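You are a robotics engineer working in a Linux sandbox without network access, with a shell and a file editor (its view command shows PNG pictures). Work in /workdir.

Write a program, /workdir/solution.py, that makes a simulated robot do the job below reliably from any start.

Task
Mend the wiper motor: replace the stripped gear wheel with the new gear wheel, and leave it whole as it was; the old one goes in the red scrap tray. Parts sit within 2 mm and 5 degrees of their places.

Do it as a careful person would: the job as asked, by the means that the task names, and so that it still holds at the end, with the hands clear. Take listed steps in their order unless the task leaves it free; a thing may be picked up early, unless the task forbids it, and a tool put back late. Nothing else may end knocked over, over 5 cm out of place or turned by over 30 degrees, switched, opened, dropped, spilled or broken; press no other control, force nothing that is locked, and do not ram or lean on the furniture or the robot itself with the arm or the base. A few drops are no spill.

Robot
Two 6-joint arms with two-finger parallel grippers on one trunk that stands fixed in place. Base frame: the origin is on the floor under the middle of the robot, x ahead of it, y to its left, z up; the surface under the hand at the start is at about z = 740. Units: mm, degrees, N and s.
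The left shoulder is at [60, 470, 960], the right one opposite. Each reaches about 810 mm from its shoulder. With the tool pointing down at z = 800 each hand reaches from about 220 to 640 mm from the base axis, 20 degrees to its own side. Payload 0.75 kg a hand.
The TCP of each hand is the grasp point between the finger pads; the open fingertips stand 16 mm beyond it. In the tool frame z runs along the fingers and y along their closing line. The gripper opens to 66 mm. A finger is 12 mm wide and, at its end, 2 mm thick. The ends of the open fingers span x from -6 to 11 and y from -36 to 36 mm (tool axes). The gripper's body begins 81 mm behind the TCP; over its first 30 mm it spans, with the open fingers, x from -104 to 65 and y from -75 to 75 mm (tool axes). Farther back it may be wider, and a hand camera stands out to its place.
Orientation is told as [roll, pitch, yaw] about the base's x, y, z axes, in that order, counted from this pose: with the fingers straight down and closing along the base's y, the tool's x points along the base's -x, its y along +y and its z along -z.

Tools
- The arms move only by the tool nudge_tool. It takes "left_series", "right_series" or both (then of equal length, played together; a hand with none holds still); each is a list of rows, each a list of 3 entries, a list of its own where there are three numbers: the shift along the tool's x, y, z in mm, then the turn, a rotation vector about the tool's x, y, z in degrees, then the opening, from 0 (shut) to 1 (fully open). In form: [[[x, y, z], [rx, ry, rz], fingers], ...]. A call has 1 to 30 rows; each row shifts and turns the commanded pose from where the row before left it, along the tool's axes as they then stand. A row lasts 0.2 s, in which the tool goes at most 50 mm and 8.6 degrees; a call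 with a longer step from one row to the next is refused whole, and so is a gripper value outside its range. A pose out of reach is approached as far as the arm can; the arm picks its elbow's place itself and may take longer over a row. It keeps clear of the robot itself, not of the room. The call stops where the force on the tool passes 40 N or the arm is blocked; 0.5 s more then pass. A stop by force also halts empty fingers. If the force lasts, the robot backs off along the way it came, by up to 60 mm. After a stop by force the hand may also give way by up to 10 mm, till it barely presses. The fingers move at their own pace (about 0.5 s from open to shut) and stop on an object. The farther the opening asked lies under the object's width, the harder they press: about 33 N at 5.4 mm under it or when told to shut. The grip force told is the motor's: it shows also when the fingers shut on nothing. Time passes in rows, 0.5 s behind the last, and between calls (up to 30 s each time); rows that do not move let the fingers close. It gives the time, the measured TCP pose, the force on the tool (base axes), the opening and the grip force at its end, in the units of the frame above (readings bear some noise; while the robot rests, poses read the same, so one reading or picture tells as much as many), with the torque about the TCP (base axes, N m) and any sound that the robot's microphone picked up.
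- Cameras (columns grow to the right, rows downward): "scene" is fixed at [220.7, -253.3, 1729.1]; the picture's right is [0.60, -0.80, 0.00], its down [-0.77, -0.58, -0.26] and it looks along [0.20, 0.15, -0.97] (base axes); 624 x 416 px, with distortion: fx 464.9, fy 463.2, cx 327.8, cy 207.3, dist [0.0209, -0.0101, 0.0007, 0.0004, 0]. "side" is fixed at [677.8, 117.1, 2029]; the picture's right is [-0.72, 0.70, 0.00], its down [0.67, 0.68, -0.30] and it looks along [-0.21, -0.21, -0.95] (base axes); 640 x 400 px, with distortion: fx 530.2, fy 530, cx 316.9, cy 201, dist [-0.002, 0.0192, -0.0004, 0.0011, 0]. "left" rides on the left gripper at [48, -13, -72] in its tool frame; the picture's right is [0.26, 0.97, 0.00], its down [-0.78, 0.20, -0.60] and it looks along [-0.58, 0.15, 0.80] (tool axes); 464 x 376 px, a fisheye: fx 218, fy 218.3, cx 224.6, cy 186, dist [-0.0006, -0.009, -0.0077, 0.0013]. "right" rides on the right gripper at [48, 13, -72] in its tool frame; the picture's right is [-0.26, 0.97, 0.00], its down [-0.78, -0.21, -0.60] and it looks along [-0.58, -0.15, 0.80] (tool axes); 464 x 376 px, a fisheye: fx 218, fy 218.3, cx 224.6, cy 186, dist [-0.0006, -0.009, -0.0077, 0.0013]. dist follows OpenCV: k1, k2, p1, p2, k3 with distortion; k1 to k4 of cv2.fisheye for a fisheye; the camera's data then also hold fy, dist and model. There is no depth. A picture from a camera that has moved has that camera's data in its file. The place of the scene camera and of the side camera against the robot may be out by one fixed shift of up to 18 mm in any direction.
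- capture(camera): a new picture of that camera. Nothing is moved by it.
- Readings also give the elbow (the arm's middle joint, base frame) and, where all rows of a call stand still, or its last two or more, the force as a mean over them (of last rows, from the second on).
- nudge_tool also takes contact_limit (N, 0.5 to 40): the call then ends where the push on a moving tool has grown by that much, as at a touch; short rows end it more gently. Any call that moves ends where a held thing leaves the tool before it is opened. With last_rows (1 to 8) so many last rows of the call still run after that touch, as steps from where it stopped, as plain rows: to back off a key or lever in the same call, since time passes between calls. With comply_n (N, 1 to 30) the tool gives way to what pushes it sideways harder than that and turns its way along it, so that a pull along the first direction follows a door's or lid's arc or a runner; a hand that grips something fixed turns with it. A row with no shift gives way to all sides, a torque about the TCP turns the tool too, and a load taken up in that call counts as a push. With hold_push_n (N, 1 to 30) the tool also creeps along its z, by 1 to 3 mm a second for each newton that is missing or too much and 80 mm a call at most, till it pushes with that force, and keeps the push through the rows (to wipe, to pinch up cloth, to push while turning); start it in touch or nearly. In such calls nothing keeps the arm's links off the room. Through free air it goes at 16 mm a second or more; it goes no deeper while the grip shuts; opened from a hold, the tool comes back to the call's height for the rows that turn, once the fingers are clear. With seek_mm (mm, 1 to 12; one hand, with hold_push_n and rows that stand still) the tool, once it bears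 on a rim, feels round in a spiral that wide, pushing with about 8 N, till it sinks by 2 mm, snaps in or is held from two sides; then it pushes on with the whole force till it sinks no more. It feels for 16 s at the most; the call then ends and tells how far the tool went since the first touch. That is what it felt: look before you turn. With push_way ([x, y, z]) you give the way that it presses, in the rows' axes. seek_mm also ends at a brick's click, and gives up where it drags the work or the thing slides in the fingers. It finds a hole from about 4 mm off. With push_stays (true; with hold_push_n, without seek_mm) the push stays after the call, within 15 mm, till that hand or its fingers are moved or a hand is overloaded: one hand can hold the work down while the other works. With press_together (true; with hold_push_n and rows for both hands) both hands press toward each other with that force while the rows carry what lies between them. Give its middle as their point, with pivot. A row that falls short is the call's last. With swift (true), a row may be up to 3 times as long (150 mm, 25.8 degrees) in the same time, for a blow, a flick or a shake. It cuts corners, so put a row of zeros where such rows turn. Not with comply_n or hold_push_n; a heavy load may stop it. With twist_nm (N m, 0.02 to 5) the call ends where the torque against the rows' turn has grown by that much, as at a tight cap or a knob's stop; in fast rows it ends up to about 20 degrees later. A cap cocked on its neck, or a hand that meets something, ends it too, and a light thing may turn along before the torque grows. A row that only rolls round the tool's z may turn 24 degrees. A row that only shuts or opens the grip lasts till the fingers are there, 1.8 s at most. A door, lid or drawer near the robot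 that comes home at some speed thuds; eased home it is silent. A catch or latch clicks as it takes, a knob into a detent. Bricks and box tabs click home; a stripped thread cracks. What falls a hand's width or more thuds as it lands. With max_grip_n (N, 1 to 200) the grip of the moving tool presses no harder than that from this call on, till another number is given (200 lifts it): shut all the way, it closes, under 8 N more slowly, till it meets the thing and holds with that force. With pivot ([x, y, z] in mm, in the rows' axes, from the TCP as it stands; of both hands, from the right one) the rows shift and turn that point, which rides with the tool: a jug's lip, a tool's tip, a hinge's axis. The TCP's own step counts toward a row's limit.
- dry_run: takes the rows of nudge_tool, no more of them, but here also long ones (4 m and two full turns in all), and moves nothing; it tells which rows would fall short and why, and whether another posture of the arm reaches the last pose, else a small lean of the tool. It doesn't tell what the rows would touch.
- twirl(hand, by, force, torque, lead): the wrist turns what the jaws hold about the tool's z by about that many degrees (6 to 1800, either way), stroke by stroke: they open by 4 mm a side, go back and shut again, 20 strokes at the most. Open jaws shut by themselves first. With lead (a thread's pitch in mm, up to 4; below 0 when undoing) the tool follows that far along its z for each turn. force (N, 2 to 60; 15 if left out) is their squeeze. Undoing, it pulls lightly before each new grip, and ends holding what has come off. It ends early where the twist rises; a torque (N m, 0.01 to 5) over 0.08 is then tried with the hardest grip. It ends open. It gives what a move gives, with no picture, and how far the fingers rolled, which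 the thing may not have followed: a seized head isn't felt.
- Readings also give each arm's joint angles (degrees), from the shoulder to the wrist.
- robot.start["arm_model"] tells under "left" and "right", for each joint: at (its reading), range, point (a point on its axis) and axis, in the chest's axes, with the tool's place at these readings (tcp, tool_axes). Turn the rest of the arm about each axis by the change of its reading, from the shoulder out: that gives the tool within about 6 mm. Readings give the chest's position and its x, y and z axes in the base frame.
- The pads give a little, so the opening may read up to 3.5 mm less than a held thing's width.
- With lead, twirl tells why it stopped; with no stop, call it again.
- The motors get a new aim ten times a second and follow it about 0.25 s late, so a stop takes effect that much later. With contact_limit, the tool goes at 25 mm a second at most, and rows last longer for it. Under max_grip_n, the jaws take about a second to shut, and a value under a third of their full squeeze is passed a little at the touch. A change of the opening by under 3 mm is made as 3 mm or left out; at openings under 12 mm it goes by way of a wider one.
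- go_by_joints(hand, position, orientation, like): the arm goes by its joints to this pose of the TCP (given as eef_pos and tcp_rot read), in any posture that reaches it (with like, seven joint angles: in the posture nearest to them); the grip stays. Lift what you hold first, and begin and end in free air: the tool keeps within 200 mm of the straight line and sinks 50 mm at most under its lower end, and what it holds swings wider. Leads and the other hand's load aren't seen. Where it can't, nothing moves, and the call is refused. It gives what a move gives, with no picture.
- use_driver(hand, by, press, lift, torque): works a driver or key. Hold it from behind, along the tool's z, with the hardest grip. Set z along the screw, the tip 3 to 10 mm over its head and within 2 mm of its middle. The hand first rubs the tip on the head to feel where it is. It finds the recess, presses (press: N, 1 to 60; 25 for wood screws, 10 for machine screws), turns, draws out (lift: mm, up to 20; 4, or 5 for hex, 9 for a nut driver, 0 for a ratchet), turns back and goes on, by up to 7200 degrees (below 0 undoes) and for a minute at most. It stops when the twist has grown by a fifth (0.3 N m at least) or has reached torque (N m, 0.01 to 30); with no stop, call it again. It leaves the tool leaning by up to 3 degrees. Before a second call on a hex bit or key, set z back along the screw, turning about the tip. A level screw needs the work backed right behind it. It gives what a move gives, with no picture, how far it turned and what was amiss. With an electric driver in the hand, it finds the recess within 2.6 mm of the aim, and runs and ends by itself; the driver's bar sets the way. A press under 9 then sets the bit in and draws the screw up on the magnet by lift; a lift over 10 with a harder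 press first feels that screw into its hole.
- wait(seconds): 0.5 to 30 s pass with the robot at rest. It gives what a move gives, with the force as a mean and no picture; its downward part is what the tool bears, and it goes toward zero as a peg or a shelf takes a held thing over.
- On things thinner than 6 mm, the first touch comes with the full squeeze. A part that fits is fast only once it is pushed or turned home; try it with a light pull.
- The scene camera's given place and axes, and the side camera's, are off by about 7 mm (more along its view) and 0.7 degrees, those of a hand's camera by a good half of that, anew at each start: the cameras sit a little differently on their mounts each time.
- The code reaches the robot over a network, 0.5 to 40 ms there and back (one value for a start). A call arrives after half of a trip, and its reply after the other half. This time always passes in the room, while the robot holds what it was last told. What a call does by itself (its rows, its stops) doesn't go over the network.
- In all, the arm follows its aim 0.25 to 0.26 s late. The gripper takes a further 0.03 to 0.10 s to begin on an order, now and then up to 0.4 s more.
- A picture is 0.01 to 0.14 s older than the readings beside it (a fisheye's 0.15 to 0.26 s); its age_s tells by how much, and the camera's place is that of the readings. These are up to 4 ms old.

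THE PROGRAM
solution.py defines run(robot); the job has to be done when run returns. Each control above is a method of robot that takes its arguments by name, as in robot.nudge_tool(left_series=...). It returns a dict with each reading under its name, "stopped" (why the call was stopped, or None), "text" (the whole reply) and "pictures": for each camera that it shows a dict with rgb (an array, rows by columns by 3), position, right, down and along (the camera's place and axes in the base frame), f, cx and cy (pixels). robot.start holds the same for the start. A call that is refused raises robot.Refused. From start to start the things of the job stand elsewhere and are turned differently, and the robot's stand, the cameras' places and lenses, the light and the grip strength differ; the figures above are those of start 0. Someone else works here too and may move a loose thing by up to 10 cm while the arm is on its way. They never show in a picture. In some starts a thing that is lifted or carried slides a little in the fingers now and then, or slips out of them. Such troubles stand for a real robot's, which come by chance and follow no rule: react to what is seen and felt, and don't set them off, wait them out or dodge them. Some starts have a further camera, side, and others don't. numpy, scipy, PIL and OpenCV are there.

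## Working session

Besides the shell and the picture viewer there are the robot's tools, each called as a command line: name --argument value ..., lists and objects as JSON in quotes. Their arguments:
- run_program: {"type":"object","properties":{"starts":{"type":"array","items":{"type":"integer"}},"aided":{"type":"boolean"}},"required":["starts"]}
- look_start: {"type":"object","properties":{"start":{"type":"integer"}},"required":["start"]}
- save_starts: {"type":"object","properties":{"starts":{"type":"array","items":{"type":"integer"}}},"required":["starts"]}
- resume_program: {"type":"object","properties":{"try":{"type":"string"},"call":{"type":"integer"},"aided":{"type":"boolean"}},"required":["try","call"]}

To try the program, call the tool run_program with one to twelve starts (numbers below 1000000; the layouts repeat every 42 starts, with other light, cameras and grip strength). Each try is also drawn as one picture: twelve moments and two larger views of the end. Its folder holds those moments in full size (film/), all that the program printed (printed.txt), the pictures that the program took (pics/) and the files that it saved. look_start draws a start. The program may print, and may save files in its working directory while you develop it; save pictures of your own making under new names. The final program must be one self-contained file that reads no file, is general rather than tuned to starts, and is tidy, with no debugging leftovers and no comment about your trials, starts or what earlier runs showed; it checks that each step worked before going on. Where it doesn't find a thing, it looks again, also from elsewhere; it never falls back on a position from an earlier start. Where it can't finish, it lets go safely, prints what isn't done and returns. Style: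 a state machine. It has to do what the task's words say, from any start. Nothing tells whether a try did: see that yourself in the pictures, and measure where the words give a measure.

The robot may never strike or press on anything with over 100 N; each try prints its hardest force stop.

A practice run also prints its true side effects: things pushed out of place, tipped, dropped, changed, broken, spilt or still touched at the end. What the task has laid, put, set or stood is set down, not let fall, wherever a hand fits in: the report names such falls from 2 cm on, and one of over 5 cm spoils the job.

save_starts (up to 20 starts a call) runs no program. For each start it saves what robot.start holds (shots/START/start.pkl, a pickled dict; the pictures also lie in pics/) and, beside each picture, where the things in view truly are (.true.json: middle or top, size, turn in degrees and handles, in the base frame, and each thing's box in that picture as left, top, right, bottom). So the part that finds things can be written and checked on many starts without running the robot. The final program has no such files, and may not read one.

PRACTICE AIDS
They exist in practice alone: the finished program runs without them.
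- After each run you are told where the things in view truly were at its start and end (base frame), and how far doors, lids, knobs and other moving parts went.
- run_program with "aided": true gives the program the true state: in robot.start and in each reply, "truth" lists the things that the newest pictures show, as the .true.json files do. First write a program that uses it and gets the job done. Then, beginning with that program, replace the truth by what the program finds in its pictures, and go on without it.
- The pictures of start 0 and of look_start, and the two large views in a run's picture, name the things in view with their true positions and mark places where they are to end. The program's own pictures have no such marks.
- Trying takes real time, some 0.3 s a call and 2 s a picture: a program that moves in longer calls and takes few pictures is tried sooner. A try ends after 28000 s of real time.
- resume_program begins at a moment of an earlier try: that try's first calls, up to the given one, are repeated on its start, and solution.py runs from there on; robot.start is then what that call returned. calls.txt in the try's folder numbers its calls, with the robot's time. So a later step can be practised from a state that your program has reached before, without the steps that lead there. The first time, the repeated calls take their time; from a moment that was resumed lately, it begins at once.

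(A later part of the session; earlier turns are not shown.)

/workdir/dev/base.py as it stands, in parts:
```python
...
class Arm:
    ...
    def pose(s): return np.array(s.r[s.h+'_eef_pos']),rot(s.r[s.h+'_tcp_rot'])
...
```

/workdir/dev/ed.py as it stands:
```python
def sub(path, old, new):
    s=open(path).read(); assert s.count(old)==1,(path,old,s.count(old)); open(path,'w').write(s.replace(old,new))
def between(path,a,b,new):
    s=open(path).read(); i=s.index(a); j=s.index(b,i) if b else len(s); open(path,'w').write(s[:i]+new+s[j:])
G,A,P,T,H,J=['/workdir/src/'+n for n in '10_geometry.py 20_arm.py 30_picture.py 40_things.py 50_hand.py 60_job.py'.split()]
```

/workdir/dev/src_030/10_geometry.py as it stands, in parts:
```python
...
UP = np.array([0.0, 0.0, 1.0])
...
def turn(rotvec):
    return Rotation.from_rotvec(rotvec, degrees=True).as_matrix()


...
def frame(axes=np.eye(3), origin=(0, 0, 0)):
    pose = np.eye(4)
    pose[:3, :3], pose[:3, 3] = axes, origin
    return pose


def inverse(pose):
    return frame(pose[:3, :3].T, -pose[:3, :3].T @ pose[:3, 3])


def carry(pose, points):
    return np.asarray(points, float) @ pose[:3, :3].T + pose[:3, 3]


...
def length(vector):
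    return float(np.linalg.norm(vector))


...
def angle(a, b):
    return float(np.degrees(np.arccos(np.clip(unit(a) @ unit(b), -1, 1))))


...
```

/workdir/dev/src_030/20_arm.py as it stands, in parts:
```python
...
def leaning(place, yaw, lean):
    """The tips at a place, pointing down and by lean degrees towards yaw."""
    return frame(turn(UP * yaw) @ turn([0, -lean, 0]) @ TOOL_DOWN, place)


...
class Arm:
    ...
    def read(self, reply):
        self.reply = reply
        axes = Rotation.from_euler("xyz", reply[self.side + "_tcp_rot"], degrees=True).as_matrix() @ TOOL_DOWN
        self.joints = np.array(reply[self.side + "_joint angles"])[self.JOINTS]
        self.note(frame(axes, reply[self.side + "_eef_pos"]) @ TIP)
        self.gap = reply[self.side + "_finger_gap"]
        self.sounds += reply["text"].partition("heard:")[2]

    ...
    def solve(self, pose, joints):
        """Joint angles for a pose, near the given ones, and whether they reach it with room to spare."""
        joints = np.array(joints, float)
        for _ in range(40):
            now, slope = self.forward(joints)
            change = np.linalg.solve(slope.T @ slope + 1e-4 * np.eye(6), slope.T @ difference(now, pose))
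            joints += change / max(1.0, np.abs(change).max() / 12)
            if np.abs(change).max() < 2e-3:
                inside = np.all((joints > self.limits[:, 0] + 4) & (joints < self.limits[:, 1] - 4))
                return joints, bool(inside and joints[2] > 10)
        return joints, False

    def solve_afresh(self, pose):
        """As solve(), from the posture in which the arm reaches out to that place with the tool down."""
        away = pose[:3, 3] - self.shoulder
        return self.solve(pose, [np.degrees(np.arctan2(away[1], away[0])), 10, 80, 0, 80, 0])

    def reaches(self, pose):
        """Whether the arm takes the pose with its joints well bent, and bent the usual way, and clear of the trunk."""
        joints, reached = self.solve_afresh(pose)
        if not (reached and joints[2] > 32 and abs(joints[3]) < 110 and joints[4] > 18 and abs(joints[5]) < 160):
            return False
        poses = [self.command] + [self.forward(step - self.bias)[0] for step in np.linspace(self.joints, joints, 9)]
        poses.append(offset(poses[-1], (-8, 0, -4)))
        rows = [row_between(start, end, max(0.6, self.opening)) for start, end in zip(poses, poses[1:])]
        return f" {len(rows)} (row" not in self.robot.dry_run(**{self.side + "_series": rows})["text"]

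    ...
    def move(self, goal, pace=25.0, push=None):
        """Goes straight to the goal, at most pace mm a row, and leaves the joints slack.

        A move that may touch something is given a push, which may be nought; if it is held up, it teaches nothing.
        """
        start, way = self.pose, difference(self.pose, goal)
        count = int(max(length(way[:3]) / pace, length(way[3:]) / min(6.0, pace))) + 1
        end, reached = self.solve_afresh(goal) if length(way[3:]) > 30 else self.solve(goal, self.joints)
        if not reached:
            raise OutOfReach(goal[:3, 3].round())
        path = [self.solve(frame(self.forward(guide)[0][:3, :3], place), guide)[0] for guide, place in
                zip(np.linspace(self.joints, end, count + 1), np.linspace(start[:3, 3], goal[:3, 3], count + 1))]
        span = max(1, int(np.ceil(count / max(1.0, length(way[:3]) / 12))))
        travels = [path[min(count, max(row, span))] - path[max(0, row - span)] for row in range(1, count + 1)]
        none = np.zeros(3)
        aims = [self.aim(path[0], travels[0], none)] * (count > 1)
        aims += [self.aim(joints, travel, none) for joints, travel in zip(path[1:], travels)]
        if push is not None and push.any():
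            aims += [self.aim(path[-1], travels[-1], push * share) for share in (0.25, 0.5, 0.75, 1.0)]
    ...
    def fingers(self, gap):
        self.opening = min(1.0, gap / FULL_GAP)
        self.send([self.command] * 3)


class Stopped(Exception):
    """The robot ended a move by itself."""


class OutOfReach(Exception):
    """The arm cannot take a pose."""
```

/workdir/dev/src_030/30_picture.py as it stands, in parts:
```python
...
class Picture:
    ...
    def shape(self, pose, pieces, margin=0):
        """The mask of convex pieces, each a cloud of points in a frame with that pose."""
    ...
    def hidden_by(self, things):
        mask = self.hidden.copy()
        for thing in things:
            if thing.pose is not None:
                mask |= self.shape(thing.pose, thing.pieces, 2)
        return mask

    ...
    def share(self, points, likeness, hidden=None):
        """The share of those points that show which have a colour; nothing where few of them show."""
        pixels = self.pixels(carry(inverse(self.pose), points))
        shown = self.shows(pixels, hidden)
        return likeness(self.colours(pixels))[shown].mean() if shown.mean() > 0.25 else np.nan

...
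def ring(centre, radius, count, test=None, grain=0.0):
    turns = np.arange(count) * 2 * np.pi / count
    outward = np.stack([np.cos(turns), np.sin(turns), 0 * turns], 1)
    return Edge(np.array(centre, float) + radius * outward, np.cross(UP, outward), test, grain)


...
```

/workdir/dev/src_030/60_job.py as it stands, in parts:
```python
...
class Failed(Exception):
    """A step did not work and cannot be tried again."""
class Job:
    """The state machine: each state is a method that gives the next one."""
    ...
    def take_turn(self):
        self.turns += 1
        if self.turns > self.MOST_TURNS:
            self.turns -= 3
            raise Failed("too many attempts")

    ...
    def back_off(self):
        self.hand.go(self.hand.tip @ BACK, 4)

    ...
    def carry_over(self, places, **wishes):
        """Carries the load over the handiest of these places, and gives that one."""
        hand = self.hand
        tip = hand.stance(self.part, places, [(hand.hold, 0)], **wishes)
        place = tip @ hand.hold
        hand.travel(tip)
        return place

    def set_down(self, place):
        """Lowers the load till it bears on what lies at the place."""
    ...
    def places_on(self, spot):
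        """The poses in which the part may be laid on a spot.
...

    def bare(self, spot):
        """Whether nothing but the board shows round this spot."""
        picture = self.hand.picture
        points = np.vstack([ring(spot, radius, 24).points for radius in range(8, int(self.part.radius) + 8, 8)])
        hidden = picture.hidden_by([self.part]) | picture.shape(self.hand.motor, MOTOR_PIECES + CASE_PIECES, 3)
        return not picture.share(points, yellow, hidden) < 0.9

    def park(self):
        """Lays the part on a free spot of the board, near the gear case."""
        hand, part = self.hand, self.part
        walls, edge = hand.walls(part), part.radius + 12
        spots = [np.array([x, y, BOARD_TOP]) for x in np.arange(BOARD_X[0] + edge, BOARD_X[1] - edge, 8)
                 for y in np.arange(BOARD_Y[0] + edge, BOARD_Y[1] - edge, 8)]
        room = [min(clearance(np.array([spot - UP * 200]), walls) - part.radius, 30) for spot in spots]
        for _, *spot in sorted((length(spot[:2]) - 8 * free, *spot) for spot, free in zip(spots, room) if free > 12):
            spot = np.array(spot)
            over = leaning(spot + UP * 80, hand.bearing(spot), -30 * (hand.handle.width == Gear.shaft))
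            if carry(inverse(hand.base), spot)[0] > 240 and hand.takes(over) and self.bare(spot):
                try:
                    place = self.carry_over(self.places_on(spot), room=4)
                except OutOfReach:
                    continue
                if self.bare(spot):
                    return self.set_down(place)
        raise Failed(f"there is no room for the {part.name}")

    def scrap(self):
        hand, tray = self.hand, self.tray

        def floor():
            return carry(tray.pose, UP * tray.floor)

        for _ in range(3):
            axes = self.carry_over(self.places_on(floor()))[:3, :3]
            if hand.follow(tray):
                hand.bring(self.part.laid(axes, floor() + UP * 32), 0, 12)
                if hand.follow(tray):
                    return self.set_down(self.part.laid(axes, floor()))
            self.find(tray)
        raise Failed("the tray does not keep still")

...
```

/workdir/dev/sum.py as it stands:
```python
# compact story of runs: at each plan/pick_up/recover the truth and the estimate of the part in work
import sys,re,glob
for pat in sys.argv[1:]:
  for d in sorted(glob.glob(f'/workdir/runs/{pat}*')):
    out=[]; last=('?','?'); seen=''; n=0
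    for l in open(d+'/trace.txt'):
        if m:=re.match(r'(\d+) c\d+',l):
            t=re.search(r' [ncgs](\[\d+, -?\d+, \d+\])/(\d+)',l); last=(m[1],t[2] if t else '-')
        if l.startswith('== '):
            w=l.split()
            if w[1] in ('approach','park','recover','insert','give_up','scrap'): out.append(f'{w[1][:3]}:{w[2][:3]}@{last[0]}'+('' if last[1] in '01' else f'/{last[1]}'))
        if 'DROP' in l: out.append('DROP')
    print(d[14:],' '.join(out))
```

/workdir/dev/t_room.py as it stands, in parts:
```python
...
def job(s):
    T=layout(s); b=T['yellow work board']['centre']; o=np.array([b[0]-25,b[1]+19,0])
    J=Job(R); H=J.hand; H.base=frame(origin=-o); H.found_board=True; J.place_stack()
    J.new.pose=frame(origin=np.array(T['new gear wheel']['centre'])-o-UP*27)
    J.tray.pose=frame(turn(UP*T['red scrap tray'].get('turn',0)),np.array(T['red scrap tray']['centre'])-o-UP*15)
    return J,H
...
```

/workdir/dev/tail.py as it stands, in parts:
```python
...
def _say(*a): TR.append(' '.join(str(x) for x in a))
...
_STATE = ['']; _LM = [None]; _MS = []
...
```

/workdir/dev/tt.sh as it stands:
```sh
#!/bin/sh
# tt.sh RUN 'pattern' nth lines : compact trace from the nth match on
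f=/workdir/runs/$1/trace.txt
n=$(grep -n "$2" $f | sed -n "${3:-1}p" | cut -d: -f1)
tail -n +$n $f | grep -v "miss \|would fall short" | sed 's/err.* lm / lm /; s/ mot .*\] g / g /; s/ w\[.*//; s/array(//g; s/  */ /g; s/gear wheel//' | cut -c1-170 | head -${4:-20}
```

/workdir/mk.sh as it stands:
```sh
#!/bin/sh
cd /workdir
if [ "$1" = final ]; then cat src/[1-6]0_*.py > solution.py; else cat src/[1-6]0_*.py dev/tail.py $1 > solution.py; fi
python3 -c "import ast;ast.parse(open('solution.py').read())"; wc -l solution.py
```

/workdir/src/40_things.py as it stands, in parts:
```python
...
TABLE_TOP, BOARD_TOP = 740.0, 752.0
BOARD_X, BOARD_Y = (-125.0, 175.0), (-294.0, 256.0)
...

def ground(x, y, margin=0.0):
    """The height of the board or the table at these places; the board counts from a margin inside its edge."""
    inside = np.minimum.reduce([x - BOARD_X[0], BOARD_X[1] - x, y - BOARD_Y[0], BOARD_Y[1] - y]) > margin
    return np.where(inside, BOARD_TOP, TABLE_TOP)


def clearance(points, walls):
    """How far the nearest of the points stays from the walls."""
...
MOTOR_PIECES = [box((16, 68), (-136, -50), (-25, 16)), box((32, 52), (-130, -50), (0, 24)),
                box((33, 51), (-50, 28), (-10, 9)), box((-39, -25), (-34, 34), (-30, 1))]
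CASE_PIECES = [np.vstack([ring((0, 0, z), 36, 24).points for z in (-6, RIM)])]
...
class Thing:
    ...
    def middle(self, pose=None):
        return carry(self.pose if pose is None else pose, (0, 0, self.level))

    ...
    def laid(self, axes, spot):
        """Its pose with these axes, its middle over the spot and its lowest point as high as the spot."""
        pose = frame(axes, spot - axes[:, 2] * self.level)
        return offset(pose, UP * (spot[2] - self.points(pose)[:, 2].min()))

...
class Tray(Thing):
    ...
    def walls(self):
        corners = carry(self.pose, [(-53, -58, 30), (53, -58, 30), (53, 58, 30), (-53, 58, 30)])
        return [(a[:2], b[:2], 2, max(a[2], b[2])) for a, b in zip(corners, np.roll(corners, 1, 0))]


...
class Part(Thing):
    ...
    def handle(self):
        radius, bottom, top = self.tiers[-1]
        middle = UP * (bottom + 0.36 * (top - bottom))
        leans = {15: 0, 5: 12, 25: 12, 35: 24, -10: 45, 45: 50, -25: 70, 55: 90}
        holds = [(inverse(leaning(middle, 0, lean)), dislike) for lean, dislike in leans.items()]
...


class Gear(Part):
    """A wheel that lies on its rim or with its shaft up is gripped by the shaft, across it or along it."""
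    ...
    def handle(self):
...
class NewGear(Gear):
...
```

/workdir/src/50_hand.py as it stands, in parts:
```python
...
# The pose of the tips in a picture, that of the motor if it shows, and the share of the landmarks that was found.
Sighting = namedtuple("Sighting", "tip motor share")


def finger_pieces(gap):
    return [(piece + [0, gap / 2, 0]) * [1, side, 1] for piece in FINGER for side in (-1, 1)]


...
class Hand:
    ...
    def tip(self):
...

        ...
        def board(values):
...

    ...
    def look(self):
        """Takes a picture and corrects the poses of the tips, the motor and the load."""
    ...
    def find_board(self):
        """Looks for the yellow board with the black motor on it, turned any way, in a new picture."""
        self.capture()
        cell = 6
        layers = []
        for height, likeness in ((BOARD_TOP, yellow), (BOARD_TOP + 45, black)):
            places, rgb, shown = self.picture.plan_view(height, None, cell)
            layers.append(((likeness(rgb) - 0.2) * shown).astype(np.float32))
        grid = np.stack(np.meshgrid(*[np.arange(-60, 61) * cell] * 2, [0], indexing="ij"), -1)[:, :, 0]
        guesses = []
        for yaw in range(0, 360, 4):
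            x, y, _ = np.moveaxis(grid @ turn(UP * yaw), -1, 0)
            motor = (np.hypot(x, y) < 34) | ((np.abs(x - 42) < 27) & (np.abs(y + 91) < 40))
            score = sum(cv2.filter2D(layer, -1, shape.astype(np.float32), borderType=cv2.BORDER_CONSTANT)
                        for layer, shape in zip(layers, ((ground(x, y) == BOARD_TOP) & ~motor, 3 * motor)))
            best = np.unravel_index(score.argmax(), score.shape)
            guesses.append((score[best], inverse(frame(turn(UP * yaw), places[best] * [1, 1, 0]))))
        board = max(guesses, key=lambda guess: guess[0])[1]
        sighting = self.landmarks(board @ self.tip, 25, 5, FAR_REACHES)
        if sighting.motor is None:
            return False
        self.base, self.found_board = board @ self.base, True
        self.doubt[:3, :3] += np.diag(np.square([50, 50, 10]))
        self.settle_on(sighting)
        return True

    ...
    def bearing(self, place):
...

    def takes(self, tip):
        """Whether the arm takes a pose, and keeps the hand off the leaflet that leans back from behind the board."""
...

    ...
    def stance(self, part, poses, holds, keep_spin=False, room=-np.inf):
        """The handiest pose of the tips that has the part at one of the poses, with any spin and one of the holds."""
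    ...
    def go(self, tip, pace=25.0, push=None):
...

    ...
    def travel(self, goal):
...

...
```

```bash
cd /workdir && python3 - <<'E'
exec(open('dev/ed.py').read())
sub(A,'''        """Joint angles for a pose, near the given ones, and whether they reach it with room to spare."""''',
      '''        """Joint angles for a pose, near the given ones, and how far they keep from their ends; 0 if there are none."""''')
sub(A,'''                inside = np.all((joints > self.limits[:, 0] + 4) & (joints < self.limits[:, 1] - 4))
                return joints, bool(inside and joints[2] > 10)
        return joints, False
''','''                return joints, min(*(joints - self.limits[:, 0]), *(self.limits[:, 1] - joints), joints[2] - 8)
        return joints, 0.0
''')
sub(A,'''        joints, reached = self.solve_afresh(pose)
        if not (reached and joints[2] > 32''','''        joints, spare = self.solve_afresh(pose)
        if not (spare > 5 and joints[2] > 32''')
sub(A,'''        end, reached = self.solve_afresh(goal) if length(way[3:]) > 30 else self.solve(goal, self.joints)
        if not reached:
            raise OutOfReach(goal[:3, 3].round())
''','''        end, spare = self.solve_afresh(goal) if length(way[3:]) > 30 else self.solve(goal, self.joints)
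        if spare < 1.5:
            raise Stopped("the arm is at the end of its reach")
''')
sub(A,'''class Stopped(Exception):
    """The robot ended a move by itself."""


class OutOfReach(Exception):
    """The arm cannot take a pose."""
''','''class Stopped(Exception):
    """A move did not come to its end as it should."""
''')
sub(H,'''Sighting = namedtuple("Sighting", "tip motor share")
''','''Sighting = namedtuple("Sighting", "tip motor share")


class OutOfReach(Exception):
    """There is no way for the hand to get at a place."""
''')
sub(T,'''def ground(x, y, margin=0.0):
    """The height of the board or the table at these places; the board counts from a margin inside its edge."""
    inside = np.minimum.reduce([x - BOARD_X[0], BOARD_X[1] - x, y - BOARD_Y[0], BOARD_Y[1] - y]) > margin
    return np.where(inside, BOARD_TOP, TABLE_TOP)
''','''def inland(x, y):
    """How far these places lie inside the board's edge."""
    return np.minimum.reduce([x - BOARD_X[0], BOARD_X[1] - x, y - BOARD_Y[0], BOARD_Y[1] - y])


def ground(x, y, margin=0.0):
    """The height of the board or the table at these places; the board counts from a margin inside its edge."""
    return np.where(inland(x, y) > margin, BOARD_TOP, TABLE_TOP)
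''')
sub(T,'''        return [(a[:2], b[:2], 2, max(a[2], b[2])) for a, b in zip(corners, np.roll(corners, 1, 0))]
''','''        sides = [(a[:2], b[:2], 2, max(a[2], b[2])) for a, b in zip(corners, np.roll(corners, 1, 0))]
        return sides + [(self.middle()[:2], self.middle()[:2], 50, self.pose[2, 3] + self.floor)]
''')
sub(H,'''((ground(x, y) == BOARD_TOP) & ~motor, 3 * motor)''','''((inland(x, y) > 0) & ~motor, 3 * motor)''')
between(J,'    def bare(self','    def scrap(self','''    def bare(self, spot):
        """Whether nothing unlooked-for shows on the board round this spot."""
        picture = self.hand.picture
        points = np.vstack([ring(spot, radius, 24).points for radius in range(8, int(self.part.radius) + 8, 8)])
        hidden = picture.hidden_by(self.hand.things) | picture.shape(self.hand.motor, MOTOR_PIECES + CASE_PIECES, 3)
        return not picture.share(points[inland(*points.T[:2]) > 4], yellow, hidden) < 0.9

    def free_spots(self):
        """Spots on the board for the part, well apart from each other: the roomy ones near the gear case first."""
        walls, radius, rated, spots = self.hand.walls(self.part), self.part.radius, [], []
        for x, y in product(np.arange(*BOARD_X, 6), np.arange(*BOARD_Y, 6)):
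            free = clearance(np.array([(x, y, 0)]), walls) - radius
            if free > 5 and inland(x, y) > 24 and carry(inverse(self.hand.base), (x, y, 0))[0] > 240:
                rated.append((np.hypot(x, y) - 8 * min(free, inland(x, y) - radius + 12, 30), x, y))
        for _, x, y in sorted(rated):
            if all(length(spot[:2] - (x, y)) > 15 for spot in spots):
                spots.append(np.array([x, y, BOARD_TOP]))
        return spots

    def park(self):
        """Lays the part on a free spot of the board."""
        hand = self.hand
        for spot in self.free_spots():
            if hand.takes(leaning(spot + UP * 80, hand.bearing(spot), 15)) and self.bare(spot):
                try:
                    place = self.carry_over(self.places_on(spot), room=4)
                except OutOfReach:
                    continue
                if self.bare(spot):
                    return self.set_down(place)
        raise Failed(f"there is no room for the {self.part.name}")

''')
E
grep -n "solve(\|solve_afresh(" src/*.py dev/tail.py | cut -c1-170
cat > dev/t_park.py <<'E'
exec(open('/workdir/dev/t_room.py').read().split("if __name__")[0])
import time
rng=np.random.default_rng(1)
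def park(J,part):
    H=J.hand; J.part=part; H.handle=part.handle(); tip=H.stance(part,[part.pose],H.handle.holds); H.hold=inverse(tip)@part.pose; H.load=part
    J.bare=lambda s:True; H.travel=lambda t:None; J.set_down=lambda p:p
    try: p=J.park()
    except Failed: p=None
    H.load=None
    if p is None: return 'NONE'
    part.pose=p; return f"{p[:2,3].round()} f{clearance(p[None,:3,3]*[1,1,0],H.walls(part))-part.radius:.0f}"
for s in map(int,sys.argv[1].split(',')):
    J,H=job(s); t0=time.time()
    if len(sys.argv)>2:
        while True:
            xy=np.array([rng.uniform(-110,-20),rng.uniform(-170,60)])
            if clearance(np.array([[*xy,0]]),H.walls(J.new))>31: break
        J.new.pose=frame(origin=(*xy,752))
    print(s,J.new.pose[:2,3].round(),park(J,J.cover),park(J,J.disc),'%.0fs'%(time.time()-t0))
E
python3 dev/t_park.py 0,3,5,10,15,18,19,20,25,26,27,33,34,39,40; python3 dev/t_park.py 3,3,3,3,3,3,33,33,33,10,10,10,15,15,15 r
```

```text
src/20_arm.py:57:        self.told, self.joints = told, self.solve(told, self.joints)[0] + self.bias
src/20_arm.py:71:    def solve(self, pose, joints):
src/20_arm.py:76:            change = np.linalg.solve(slope.T @ slope + 1e-4 * np.eye(6), slope.T @ difference(now, pose))
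src/20_arm.py:82:    def solve_afresh(self, pose):
src/20_arm.py:83:        """As solve(), from the posture in which the arm reaches out to that place with the tool down."""
src/20_arm.py:85:        return self.solve(pose, [np.degrees(np.arctan2(away[1], away[0])), 10, 80, 0, 80, 0])
src/20_arm.py:89:        joints, spare = self.solve_afresh(pose)
src/20_arm.py:133:        end, spare = self.solve_afresh(goal) if length(way[3:]) > 30 else self.solve(goal, self.joints)
src/20_arm.py:136:        path = [self.solve(frame(self.forward(guide)[0][:3, :3], place), guide)[0] for guide, place in
src/30_picture.py:235:            values = values - np.linalg.solve(normal, slope.T @ (weight * miss) + values / prior ** 2)
dev/tail.py:51:    d = dict(side=s.side, q0=s.joints - s.bias, goal=s.solve(goal, s.joints)[0] - s.bias, drift=s.drift.copy(), heave=s.heave, pace=pace, push=push, tag=_S
dev/tail.py:53:    d.update(q1=s.joints - s.bias, miss=difference(goal, s.pose), c1=s.solve(s.command, s.joints)[0], F=s.reply[s.side + '_contact_force']); MOVES.append(d
0 [-106. -142.] [-53. 102.] f30 [-83. -60.] f29 5s
3 [-115.  -62.] [-71.  90.] f30 [ -53. -120.] f31 5s
5 [-97. -91.] [-53. 102.] f30 [109. -18.] f32 5s
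10 [ -64. -256.] [-17. 114.] f30 [-77. -72.] f32 5s
15 [-99. -53.] [-53. 102.] f30 [109.   0.] f34 5s
18 [-95. -62.] [-71.  90.] f30 [ -41. -132.] f30 5s
19 [-84. -84.] [-71.  90.] f30 [ -29. -144.] f25 5s
20 [-106.  -18.] [-71.  90.] f30 [-59. -90.] f33 5s
25 [-101. -191.] [-53. 102.] f30 [-77. -72.] f32 5s
26 [ -92. -128.] [-53. 102.] f30 [109. -18.] f32 5s
27 [-104. -183.] [-71. -90.] f30 [-77.  72.] f32 5s
33 [ -68. -265.] [-53. 102.] f30 [-77. -72.] f32 5s
34 [-106.  -12.] [-53. 102.] f30 [-59. -84.] f30 5s
39 [-112. -112.] [-53. 102.] f30 [109. -18.] f32 5s
40 [ -92. -182.] [-53. 102.] f30 [-77. -72.] f32 5s
3 [-64.  49.] [-71. -90.] f30 [ 133. -108.] f27 5s
3 [-97.  48.] [-71. -90.] f30 [ 133. -108.] f27 5s
3 [-82. -73.] [-71.  90.] f30 [ -35. -138.] f27 5s
3 [-36. -76.] [-71.  90.] f30 [ -83. -144.] f30 5s
3 [-80.  11.] [-71. -90.] f30 [ 133. -108.] f27 5s
3 [-83. -66.] [-71.  90.] f30 [ -41. -138.] f29 5s
33 [-98. -77.] [-53. 102.] f30 [109. -18.] f32 5s
33 [ -92. -110.] [-53. 102.] f30 [109. -18.] f32 5s
33 [ -42. -106.] [-53. 102.] f30 [109. -18.] f32 5s
10 [-66.  56.] [ 19. 114.] f31 [-77. -72.] f32 5s
10 [ -61. -106.] [-17. 114.] f30 [109.   0.] f34 5s
10 [-96.  53.] [-17. 114.] f30 [-77. -72.] f32 5s
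15 [ -64. -143.] [-53. 102.] f30 [-83. -60.] f29 5s
15 [-106.  -48.] [-53. 102.] f30 [109.   0.] f34 5s
15 [ -69. -156.] [-53. 102.] f30 [-77. -72.] f31 5s
```

```bash
cd /workdir && python3 - <<'E'
exec(open('dev/ed.py').read())
between(J,'    def free_spots(self','    def park(self','''    def free_spots(self):
        """Spots on the board for the part, well apart: first those that are roomy, near the case and in easy reach."""
        hand, radius, rated, spots = self.hand, self.part.radius, [], []
        walls = hand.walls(self.part)
        for x, y in product(np.arange(*BOARD_X, 6), np.arange(*BOARD_Y, 6)):
            free = clearance(np.array([(x, y, 0)]), walls) - radius
            place = carry(inverse(hand.base), (x, y, BOARD_TOP))
            if free > 5 and inland(x, y) > 24 and place[0] > 240:
                room = min(free, inland(x, y) - radius + 12, 30)
                stretch = max(0.0, length((place - hand.arm.shoulder)[:2]) - 585)
                rated.append((np.hypot(x, y) - 8 * room + 4 * stretch, x, y))
        for _, x, y in sorted(rated):
            if all(length(spot[:2] - (x, y)) > 15 for spot in spots):
                spots.append(np.array([x, y, BOARD_TOP]))
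        return spots

''')
E
python3 dev/t_park.py 0,3,5,10,15,18,19,20,25,26,27,33,34,39,40 &  python3 dev/t_park.py 3,3,3,3,3,3,33,33,33,10,10,10,15,15,15 r > /tmp/o2; wait; cat /tmp/o2; grep -h -A12 "== park" runs/02[1-3]*/trace.txt | grep " park tip" | awk 'NR%3==0' | sed 's/.*park tip \[//; s/\].*//' | awk '{printf "(%d,%d) ",$1,$2}' | cut -c1-900
```

```text
0 [-106. -142.] [-77.  78.] f25 [-83. -60.] f29 5s
3 [-115.  -62.] [ -53. -126.] f24 [-89.  36.] f23 5s
5 [-97. -91.] [-77.  78.] f25 [ -35. -138.] f24 5s
10 [ -64. -256.] [-53. 102.] f30 [-77. -72.] f32 5s
15 [-99. -53.] [-77.  78.] f25 [ -47. -120.] f29 5s
18 [-95. -62.] [ 121. -168.] f32 [ -41. -132.] f30 5s
19 [-84. -84.] [-89.  36.] f11 [ -29. -144.] f25 5s
20 [-106.  -18.] [ -65. -108.] f31 [-83.  60.] f28 5s
25 [-101. -191.] [-71. -90.] f30 [-77.  72.] f32 5s
26 [ -92. -128.] [-77.  78.] f25 [-89. -42.] f25 5s
27 [-104. -183.] [-71. -90.] f30 [-89.  36.] f23 5s
33 [ -68. -265.] [-71. -90.] f30 [-83.  60.] f29 5s
34 [-106.  -12.] [ -65. -102.] f30 [-77.  72.] f32 5s
39 [-112. -112.] [-77.  78.] f25 [-89. -36.] f23 5s
40 [ -92. -182.] [-71. -90.] f29 [-83.  60.] f29 5s
3 [-64.  49.] [-71. -90.] f30 [-95. -18.] f16 5s
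3 [-97.  48.] [-71. -90.] f30 [-89. -18.] f13 5s
3 [-82. -73.] [-89.  36.] f11 [ -35. -138.] f27 5s
3 [-36. -76.] [-89.  36.] f11 [ -83. -144.] f30 5s
3 [-80.  11.] [-71. -90.] f30 [ -17. -156.] f19 5s
3 [-83. -66.] [ -41. -138.] f17 [-89.  36.] f23 5s
33 [-98. -77.] [-83.  60.] f17 [ -41. -138.] f29 5s
33 [ -92. -110.] [-83.  60.] f17 [-89. -30.] f21 5s
33 [ -42. -106.] [-83.  60.] f17 [-89. -42.] f25 5s
10 [-66.  56.] [-71. -90.] f30 [109.   0.] f34 5s
10 [ -61. -106.] [-53. 102.] f30 [109.   0.] f34 5s
10 [-96.  53.] [-71. -90.] f30 [-23. 102.] f32 5s
15 [ -64. -143.] [-77.  78.] f25 [-83. -60.] f29 5s
15 [-106.  -48.] [-77.  78.] f25 [ -53. -114.] f31 5s
15 [ -69. -156.] [-77.  78.] f25 [-77. -72.] f31 5s
(-75,74) (-47,-118) (-77,-85) (-86,56) (-74,-86) (-86,55) (-28,-142) (-88,40) (-76,-84) (-24,-145) (-75,-87) (-86,56) (-75,-84) (-87,53) (-75,-85) (-86,54) (-74,-85) (-85,55) (-75,88) (-78,-84) (-89,32) (-74,-83) (-88,55) (-75,66) (-75,82) (-77,-84) (-84,26) (-77,-84) (-66,-100) 
```

```bash
cd /workdir && cat > dev/x_topple.py <<'E'
# tosses the new gear, then lays it upside down at random a few times before the job
import time
_rng = np.random.default_rng(int(time.time() * 1000) % 2**31); _TOSS = [3]; _INV = [3]
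Job.MOST_TURNS = 45
_plan = Job.plan
def _toss(s):
    H = s.hand; _STATE[0] = 'toss'; shaft = H.handle.width == Gear.shaft
    if shaft and angle(H.hold[:3, 2], UP) < 45: return s.park
    (_INV if shaft else _TOSS)[0] -= 1
    for _ in range(300):
        spot = np.array([_rng.uniform(-150, 20), _rng.uniform(-300, 70), BOARD_TOP]); spot[2] = ground(*spot[:2], -20)
        if clearance(np.array([spot - UP * 200]), H.walls(s.part)) < (42 if shaft else 55) or (not shaft and inland(*spot[:2]) < 25): continue
        tilt = _rng.choice([146, 146, 172]) if shaft else _rng.uniform(max(60, 118 - _ * 0.5), 125)
        pose = s.part.laid(turn(UP * _rng.uniform(0, 360)) @ turn([0, tilt, 0]), spot + UP * (2 if shaft else 12))
        try: tip = H.stance(s.part, [pose], [(H.hold, 0)], room=3)
        except OutOfReach: continue
        H.travel(tip); H.go(tip, 10, 0); break
    else: print('no toss')
    _say('   DROP', s.part.name, H.tip[:3, 3]); H.look(); H.arm.fingers(66); H.load = None; s.back_off(); _SEQ.append('TOSS')
    if shaft: s.new.pose = s.new.laid(np.eye(3), spot)
    return s.check
def _planned(s):
    if s.new.inverted: _TOSS[0] = 0
    if _TOSS[0] or s.new.inverted:
        s.take_turn(); s.part = s.new; s.then = s.park if s.new.inverted and _INV[0] <= 0 else (lambda: _toss(s)); return s.approach
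    return s.withdraw
Job.plan = _planned
_handle = NewGear.handle
def _steep(s):
    h = _handle(s)
    if _TOSS[0] and not s.inverted: h = h._replace(holds=[(inverse(leaning(h.middle, 0, lean)), 0) for lean in (55, 60)] + [(a, b + 150) for a, b in h.holds])
    return h
NewGear.handle = _steep
E
./mk.sh dev/x_topple.py
```

```text
1657 solution.py
```

run_program --starts '[35,18,33,15,3,40]' --aided true

```text
start 35: the program ran to its end; ended at 139 s after 123 calls; force stops 0; side effects: none; picture: runs/031_start35/film.png
truly, at the start (base frame, mm): new gear wheel middle [321.0, -279.0, 779.0], turned -26.0 degrees; gear case cover middle [427.0, -41.0, 805.0], turned -90.0 degrees; scrap top [507.0, -265.0, 756.0], turned -90.0 degrees; wiper motor middle [442.0, -87.0, 778.0], turned -90.0 degrees; yellow work board middle [452.0, -60.0, 761.0], turned -90.0 degrees; red scrap tray middle [507.0, -265.0, 767.0], turned -90.0 degrees
truly, at the end (base frame, mm): new gear wheel middle [337.0, 7.0, 782.0], turned -58.0 degrees; gear case cover middle [427.0, -41.0, 805.0], turned -90.0 degrees; scrap top [507.0, -265.0, 756.0], turned -90.0 degrees; wiper motor middle [442.0, -87.0, 778.0], turned -90.0 degrees; yellow work board middle [452.0, -60.0, 761.0], turned -90.0 degrees; red scrap tray middle [507.0, -265.0, 767.0], turned -90.0 degrees
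cannot go on (OutOfReach): [-66.  63. 781.]
not done: the new gear wheel is not in its place; the contact disc is not in its place; the cover is not in its place; the stripped gear wheel is not in the scrap tray
appr:new TOSS appr:new TOSS appr:new give:new with:new looks 34

start 18: the program ran to its end; ended at 808 s after 642 calls; force stops 0; side effects: none; picture: runs/031_start18/film.png
truly, at the start (base frame, mm): new gear wheel middle [332.0, -53.0, 779.0], turned -122.0 degrees; gear case cover middle [427.0, 9.0, 805.0], turned -90.0 degrees; scrap top [353.0, -280.0, 756.0], turned -16.0 degrees; red scrap tray middle [353.0, -280.0, 767.0], turned -16.0 degrees; wiper motor middle [442.0, -37.0, 778.0], turned -90.0 degrees; yellow work board middle [452.0, -10.0, 761.0], turned -90.0 degrees
truly, at the end (base frame, mm): new gear wheel middle [406.0, -79.0, 782.0], turned 23.0 degrees; gear case cover middle [427.0, 9.0, 805.0], turned -90.0 degrees; scrap top [353.0, -280.0, 756.0], turned -16.0 degrees; red scrap tray middle [353.0, -280.0, 767.0], turned -16.0 degrees; wiper motor middle [442.0, -37.0, 778.0], turned -90.0 degrees; yellow work board middle [452.0, -10.0, 761.0], turned -90.0 degrees
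cannot go on (Failed): too many attempts
not done: the new gear wheel is not in its place; the contact disc is not in its place; the cover is not in its place; the stripped gear wheel is not in the scrap tray
appr:new appr:new appr:new TOSS appr:new appr:new appr:new appr:new appr:new appr:new appr:new appr:new appr:new appr:new appr:new appr:new appr:new appr:new appr:new appr:new appr:new appr:new appr:new appr:new appr:new appr:new appr:new appr:new appr:new appr:new appr:new appr:new appr:new appr:new appr:new appr:new appr:new appr:new appr:new appr:new appr:new appr:new appr:new appr:new appr:new give:new with:new looks 153

start 33: the program ran to its end; ended at 130 s after 114 calls; force stops 0; side effects: none; picture: runs/031_start33/film.png
truly, at the start (base frame, mm): new gear wheel middle [309.0, -256.0, 779.0], turned 103.0 degrees; gear case cover middle [377.0, 9.0, 805.0], turned -90.0 degrees; scrap top [457.0, -215.0, 756.0], turned -90.0 degrees; wiper motor middle [392.0, -37.0, 778.0], turned -90.0 degrees; yellow work board middle [402.0, -10.0, 761.0], turned -90.0 degrees; red scrap tray middle [457.0, -215.0, 767.0], turned -90.0 degrees; wiper motor leaflet middle [714.0, 48.0, 873.0], turned -90.0 degrees
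truly, at the end (base frame, mm): new gear wheel middle [239.0, -75.0, 771.0], turned -134.0 degrees; gear case cover middle [377.0, 9.0, 805.0], turned -90.0 degrees; scrap top [476.0, -211.0, 756.0], turned -90.0 degrees; wiper motor middle [392.0, -37.0, 778.0], turned -90.0 degrees; red scrap tray middle [476.0, -211.0, 767.0], turned -90.0 degrees; yellow work board middle [402.0, -10.0, 761.0], turned -90.0 degrees
stopped: stopped in row 11 (right hand): the held thing left the tool; the commanded pose is now the measured one
not done: the new gear wheel is not in its place; the contact disc is not in its place; the cover is not in its place; the stripped gear wheel is not in the scrap tray
appr:new reco:new appr:new TOSS with:new looks 34

start 15: the program ran to its end; ended at 180 s after 240 calls; force stops 0; side effects: none; picture: runs/031_start15/film.png
truly, at the start (base frame, mm): new gear wheel middle [228.0, -44.0, 779.0], turned 161.0 degrees; gear case cover middle [327.0, 9.0, 805.0], turned -90.0 degrees; scrap top [407.0, -215.0, 756.0], turned -90.0 degrees; red scrap tray middle [407.0, -215.0, 767.0], turned -90.0 degrees; wiper motor middle [342.0, -37.0, 778.0], turned -90.0 degrees; yellow work board middle [352.0, -10.0, 761.0], turned -90.0 degrees; wiper motor leaflet middle [719.0, -24.0, 873.0], turned -93.0 degrees
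truly, at the end (base frame, mm): new gear wheel middle [225.0, -49.0, 779.0], turned 161.0 degrees; gear case cover middle [327.0, 9.0, 805.0], turned -90.0 degrees; scrap top [407.0, -215.0, 756.0], turned -90.0 degrees; wiper motor middle [342.0, -37.0, 778.0], turned -90.0 degrees; red scrap tray middle [407.0, -215.0, 767.0], turned -90.0 degrees; yellow work board middle [352.0, -10.0, 761.0], turned -90.0 degrees; wiper motor leaflet middle [719.0, -24.0, 873.0], turned -93.0 degrees
no toss
no toss
no toss
not done: the new gear wheel is not in its place; the contact disc is not in its place; the cover is not in its place; the stripped gear wheel is not in the scrap tray
appr:new appr:new TOSS appr:new appr:new TOSS appr:new appr:new TOSS with:new looks 49

start 3: the program ran to its end; ended at 329 s after 275 calls; force stops 0; side effects: none; picture: runs/031_start3/film.png
truly, at the start (base frame, mm): new gear wheel middle [312.0, -53.0, 779.0], turned 109.0 degrees; gear case cover middle [427.0, 9.0, 805.0], turned -90.0 degrees; scrap top [507.0, -215.0, 756.0], turned -90.0 degrees; wiper motor middle [442.0, -37.0, 778.0], turned -90.0 degrees; red scrap tray middle [507.0, -215.0, 767.0], turned -90.0 degrees; yellow work board middle [452.0, -10.0, 761.0], turned -90.0 degrees
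truly, at the end (base frame, mm): new gear wheel middle [327.0, 24.0, 778.0], turned 67.0 degrees; gear case cover middle [427.0, 9.0, 805.0], turned -90.0 degrees; scrap top [507.0, -215.0, 756.0], turned -90.0 degrees; wiper motor middle [442.0, -37.0, 778.0], turned -90.0 degrees; red scrap tray middle [507.0, -215.0, 767.0], turned -90.0 degrees; yellow work board middle [452.0, -10.0, 761.0], turned -90.0 degrees
not done: the new gear wheel is not in its place; the contact disc is not in its place; the cover is not in its place; the stripped gear wheel is not in the scrap tray
appr:new appr:new TOSS appr:new appr:new appr:new appr:new TOSS appr:new appr:new TOSS with:new looks 77

start 40: the program ran to its end; ended at 303 s after 242 calls; force stops 0; side effects: none; picture: runs/031_start40/film.png
truly, at the start (base frame, mm): new gear wheel middle [285.0, -173.0, 779.0], turned 115.0 degrees; gear case cover middle [377.0, 9.0, 805.0], turned -90.0 degrees; scrap top [457.0, -215.0, 756.0], turned -90.0 degrees; red scrap tray middle [457.0, -215.0, 767.0], turned -90.0 degrees; wiper motor middle [392.0, -37.0, 778.0], turned -90.0 degrees; yellow work board middle [402.0, -10.0, 761.0], turned -90.0 degrees
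truly, at the end (base frame, mm): new gear wheel middle [237.0, -112.0, 771.0], turned 99.0 degrees; gear case cover middle [377.0, 9.0, 805.0], turned -90.0 degrees; scrap top [457.0, -215.0, 756.0], turned -90.0 degrees; wiper motor middle [392.0, -37.0, 778.0], turned -90.0 degrees; red scrap tray middle [457.0, -215.0, 767.0], turned -90.0 degrees; yellow work board middle [402.0, -10.0, 761.0], turned -90.0 degrees
cannot go on (Failed): the new gear wheel is not to be found
not done: the new gear wheel is not in its place; the contact disc is not in its place; the cover is not in its place; the stripped gear wheel is not in the scrap tray
appr:new TOSS appr:new TOSS appr:new TOSS give:new with:new looks 73
```

```bash
cd /workdir; python3 dev/sum.py 031_ | cut -c1-330; dev/tt.sh 031_start18 "DROP" 1 34
```

```text
031_start15 app:new@8/- app:new@11 DROP app:new@21 app:new@24 DROP app:new@35 app:new@38 DROP
031_start18 app:new@7/- app:new@10 app:new@14 DROP app:new@26/90 app:new@28/90 app:new@31/90 app:new@34/90 app:new@37/90 app:new@40/90 app:new@44/90 app:new@47/90 app:new@50/90 app:new@53/90 app:new@57/90 app:new@60/90 app:new@63/90 app:new@66/90 app:new@69/90 app:new@72/90 app:new@76/90 app:new@79/90 app:new@82/90 app:new@85/90
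031_start3 app:new@6/- app:new@9 DROP app:new@25/46 app:new@28/46 app:new@32/46 app:new@36/46 DROP app:new@50/90 app:new@59/90 DROP
031_start33 app:new@10/- rec:new@20/90 app:new@22/143 DROP
031_start35 app:new@8/- DROP app:new@21/47 DROP app:new@32/90 giv:new@33/90
031_start40 app:new@6/- DROP app:new@18/46 DROP app:new@29/90 DROP giv:new@72/116
 DROP new  [-70.7 -91.3 793.4]
24 c89 toss tip [-71.8 -90.7 792.8] lm 0.77/38 g 16.8 new foot [ -56.7 -131.2 17.6] ax [-21.9 52.8] hold [ 1. 0.1 -3.1] [-47. -0.3] [('new', 0.52), ('new', 0.57)] n[361, 
== check new  t 113.3
25 c95 check tip [-70.6 -98.9 863.8] lm 0.94/67 g 66.0 [] n[406, -79, 782]/90
 new  False [0.11, 0.11, 0.1, 0.1] ([ -69.4, -100.9, 796. ]), [-22. , 52.8]))
26 c98 check tip [ 15. -116.2 848.5] lm 0.99/62 g 66.0 [('new', 0.12), ('new', 0.07), ('new', 0.18)] n[406, -79, 782]/90
 new  True [0.6, 0.6, 0.33, 0.31] ([-23.2, -83.2, 781.4]), [-23. , 52.5]))
== approach new  t 125.3
27 c101 approach tip [-21.7 -80.9 847.6] lm 0.98/38 g 66.0 [] n[406, -79, 782]/90
 new  True [0.75] ([-22.6, -83.4, 781.4]), [-22.8, 52.6]))
28 c107 approach tip [ -15.4 -107.1 826.1] lm 0.97/58 g 28.1 [] n[406, -79, 782]/90
== grasp new  t 134.0
 new  False [0.54, 0.54, 0.43, 0.43] ([-22.6, -83.4, 781.4]), [-22.8, 52.6]))
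== approach new  t 136.9
29 c111 approach tip [-24. -84.2 843.5] lm 0.90/20 g 28.1 [] n[406, -79, 782]/90
30 c114 approach tip [-60.8 -51.2 847.6] lm 0.99/41 g 28.1 [('new', 0.24), ('new', 0.23), ('new', 0.25)] n[406, -79, 782]/90
 new  True [0.71, 0.71, 0.41, 0.41] ([-22.3, -83.3, 781.4]), [-22.8, 52.6]))
31 c120 approach tip [ -12.9 -106.2 828.5] lm 0.98/60 g 28.1 [] n[406, -79, 782]/90
== grasp new  t 150.0
 new  False [0.48, 0.48, 0.41, 0.41] ([-22.3, -83.3, 781.4]), [-22.8, 52.6]))
== approach new  t 152.9
32 c124 approach tip [-22.7 -84. 844.3] lm 0.91/23 g 28.1 [] n[406, -79, 782]/90
33 c127 approach tip [-59.9 -50.7 845.1] lm 0.99/40 g 28.1 [('new', 0.26), ('new', 0.17), ('new', 0.24)] n[406, -79, 782]/90
 new  True [0.65, 0.65, 0.44, 0.44] ([-22.3, -83. , 781.4]), [-22.9, 52.5]))
34 c133 approach tip [ -14.6 -105.9 828.4] lm 0.99/61 g 28.1 [] n[406, -79, 782]/90
== grasp new  t 165.6
 new  False [0.51, 0.51, 0.48, 0.48] ([-22.3, -83. , 781.4]), [-22.9, 52.5]))
== approach new  t 168.5
35 c137 approach tip [-21.9 -84. 844.5] lm 0.88/23 g 28.1 [] n[406, -79, 782]/90
36 c140 approach tip [-61.6 -49.5 845.7] lm 0.96/38 g 28.1 [('new', 0.23), ('new', 0.25), ('new', 0.23)] n[406, -79, 782]/90
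 new  True [0.59, 0.59, 0.46, 0.46] ([-22.2, -83.2, 781.4]), [-22.7, 52.6]))
37 c146 approach tip [ -13. -108.7 828.3] lm 0.98/60 g 28.1 [] n[406, -79, 782]/90
== grasp new  t 181.1
 new  False [0.55, 0.55, 0.44, 0.44] ([-22.2, -83.2, 781.4]), [-22.7, 52.6]))
```

```bash
cd /workdir && cat dev/showc.py | head -30; dev/tt.sh 031_start40 "DROP" 3 14;  dev/tt.sh 031_start35 "DROP" 2 12; dev/tt.sh 031_start33 "== pick_up" 1 24
```

```text
# showc.py run:idx:attr,... cols
exec(open('/workdir/dev/rl.py').read())
ims=[]; crop=eval(sys.argv[3]) if len(sys.argv)>3 else (70,0,390,260); sc=float(sys.argv[4]) if len(sys.argv)>4 else 1.4
for x in sys.argv[1].split(','):
    r,s,i,attr=x.split(':'); J,H,e=restore(f'{r}_start{s}',int(i)); t=getattr(J,attr)
    ims.append(overlay(H,[] if t.pose is None else [(t.pose,t.outline(eye_in(H,t.pose)),(0,0,255))],crop=crop,sc=sc,text=x))
grid(ims,int(sys.argv[2]))
 DROP new  [-135.6 -132.4 786.2]
38 c129 toss tip [-135.7 -133.2 785.4] lm 0.84/0 g 8.9 new foot [-141.6 -131.4 25.2] ax [29.6 11.4] hold [ 2.2 0.2 -9.9] [-51.1 0. ] [('new', 0.6)] n[250, -117, 779]/145
== check new  t 156.0
39 c135 check tip [-125. -124.2 851.9] lm 0.90/33 g 65.5 [] n[237, -112, 771]/116
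 new  False [0.21, 0.17, 0.17, 0.15] ([-125.9, -124.8, 785. ]), [0., 0.]))
40 c138 check tip [-179.9 -99.5 840.3] lm 0.85/13 g 65.5 [('new', 0.23), ('new', 0.28), ('new', 0.37)] n[237, -112, 771]/116
 new  False [0.52, 0.47, 0.44, 0.44] ([-125.9, -124.8, 785. ]), [0., 0.]))
41 c141 check tip [ 4. 20.2 846.1] lm 0.99/74 g 65.5 [] n[237, -112, 771]/116
42 c144 check tip [ 72. -46.9 838.1] lm 0.87/46 g 65.5 [('new', 0.09), ('new', 0.06), ('new', 0.18)] n[237, -112, 771]/116
 new  False [0.24, 0.23, 0.23, 0.23] None
43 c147 check tip [-138.5 -122.4 850.9] lm 0.87/34 g 65.5 [] n[237, -112, 771]/116
44 c150 check tip [ -89.6 -143. 835.4] lm 0.88/72 g 65.5 [('new', 0.26), ('new', 0.25), ('new', 0.27)] n[237, -112, 771]/116
 new  False [0.34, 0.3, 0.28, 0.28] None
45 c153 check tip [ 176.3 -164.4 846.9] lm 0.56/0 g 65.5 [] n[237, -112, 771]/116
 DROP new  [-105.7 49.2 794.2]
30 c108 toss tip [-104.2 48.5 793.9] lm 0.98/48 g 16.8 new foot [-62.8 63.4 8.5] ax [-53.2 -20.4] hold [ 0.7 0.2 -2. ] [-50.3 -0.3] [('new', 0.85)] n[338, 13, 791]/83
== check new  t 119.9
31 c114 check tip [-93.1 53.6 856.4] lm 0.99/86 g 65.4 [] n[337, 7, 782]/90
 new  False [0.17, 0.17, 0.12, 0.12] ([-93.5, 52.1, 794.7]), [-53.2, -20.4]))
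32 c117 check tip [-51.5 22. 841.6] lm 0.95/84 g 65.4 [('new', 0.17), ('new', 0.16), ('new', 0.14)] n[337, 7, 782]/90
 new  True [0.65, 0.65, 0.65, 0.65] ([-94.4, 46.3, 781.4]), [-48.5, -30.5]))
== approach new  t 131.4
33 c120 approach tip [-95.2 45.7 844.6] lm 0.99/79 g 65.4 [] n[337, 7, 782]/90
 new  True [0.59] ([-93.6, 45.5, 781.4]), [-48.6, -30.3]))
== give_up new  t 135.8
== withdraw new  t 135.8
== pick_up new  t 60.4
20 c61 pick_up tip [ -8.3 -220.6 788.3] lm 0.92/0 g 9.0 new foot [ -20.1 -210.3 14.2] ax [ 45.5 -34.8] hold [ 0.8 -0. -7.5] [-51.6 0. ] [('new', 0.73)] n[379, -216, 795]/
 REPLY 66 stopped in row 11 (right hand): the held thing left the tool; the commanded pose is now the measured one
== recover new  t 69.2
== let_go new  t 70.3
== check new  t 74.7
21 c73 check tip [ -57.6 -197.7 917.8] lm 0.86/38 g 65.5 [] n[280, -172, 778]/143
 new  False [0.09, 0.09, 0.0, 0.0] ([ -57.9, -201.5, 852. ]), [ 13.5, -23.2]))
22 c76 check tip [-130.2 -149.4 894.2] lm 0.93/56 g 65.5 [('new', 0.42), ('new', 0.43), ('new', 0.61)] n[280, -172, 778]/143
 new  True [0.93, 0.93, 0.88, 0.8] ([ -95.2, -182.9, 774.3]), [ 32.7, -11. ]))
== approach new  t 84.8
23 c79 approach tip [ -92.1 -181.1 841.8] lm 0.88/59 g 65.5 [] n[280, -172, 778]/143
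 new  True [0.92] ([ -94.6, -183.1, 774.3]), [ 32.6, -11.1]))
24 c85 approach tip [-102. -182. 824.4] lm 0.72/24 g 27.7 [] n[280, -172, 778]/143
== grasp new  t 93.5
 new  True [0.91] ([ -94.8, -183.3, 774.4]), [ 32.5, -11.5]))
25 c87 grasp tip [-101.1 -179.8 804.1] lm 0.90/3 g 27.7 [] n[280, -172, 778]/143
 new  True [0.74] ([ -95. , -184.2, 774.4]), [ 32.5, -11.7]))
26 c89 grasp tip [-106.9 -180.6 792.5] lm 0.85/0 g 27.7 [] n[280, -172, 778]/143
 new  True [0.62] ([ -95.1, -184.8, 774.4]), [ 32.5, -11.6]))
27 c91 grasp tip [-109. -180.3 785. ] lm 0.90/0 g 27.7 [] n[280, -172, 778]/143
 new  True [0.66] ([ -95. , -185.1, 774.4]), [ 32.6, -11.4]))
28 c93 grasp tip [-109.2 -180.6 784.8] lm 0.96/0 g 8.6 [] n[279, -174, 778]/143
 new  True [0.67] ([ -95.3, -184.9, 774.4]), [ 32.6, -11.3]))
```

```bash
cd /workdir && python3 dev/showrec.py 031:18:27:28:new,031:40:39:40:new,031:40:43:44:new,031:18:29:30:new; python3 dev/t_rec.py 031:40:39:40:new 031:40:43:44:new
```

```text
no  03140 39 40 new 2s true [-140. -121.  771.] 116 | 0.52 o0.5 [-132. -119.  771.] t60 az-157 | 2nd 0.43 t49 o0.3
no  03140 43 44 new 2s true [-140. -121.  771.] 116 | 0.30 o0.3 [-135. -119.  771.] t54 az-150 | 2nd 0.34 t41 o0.6
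```

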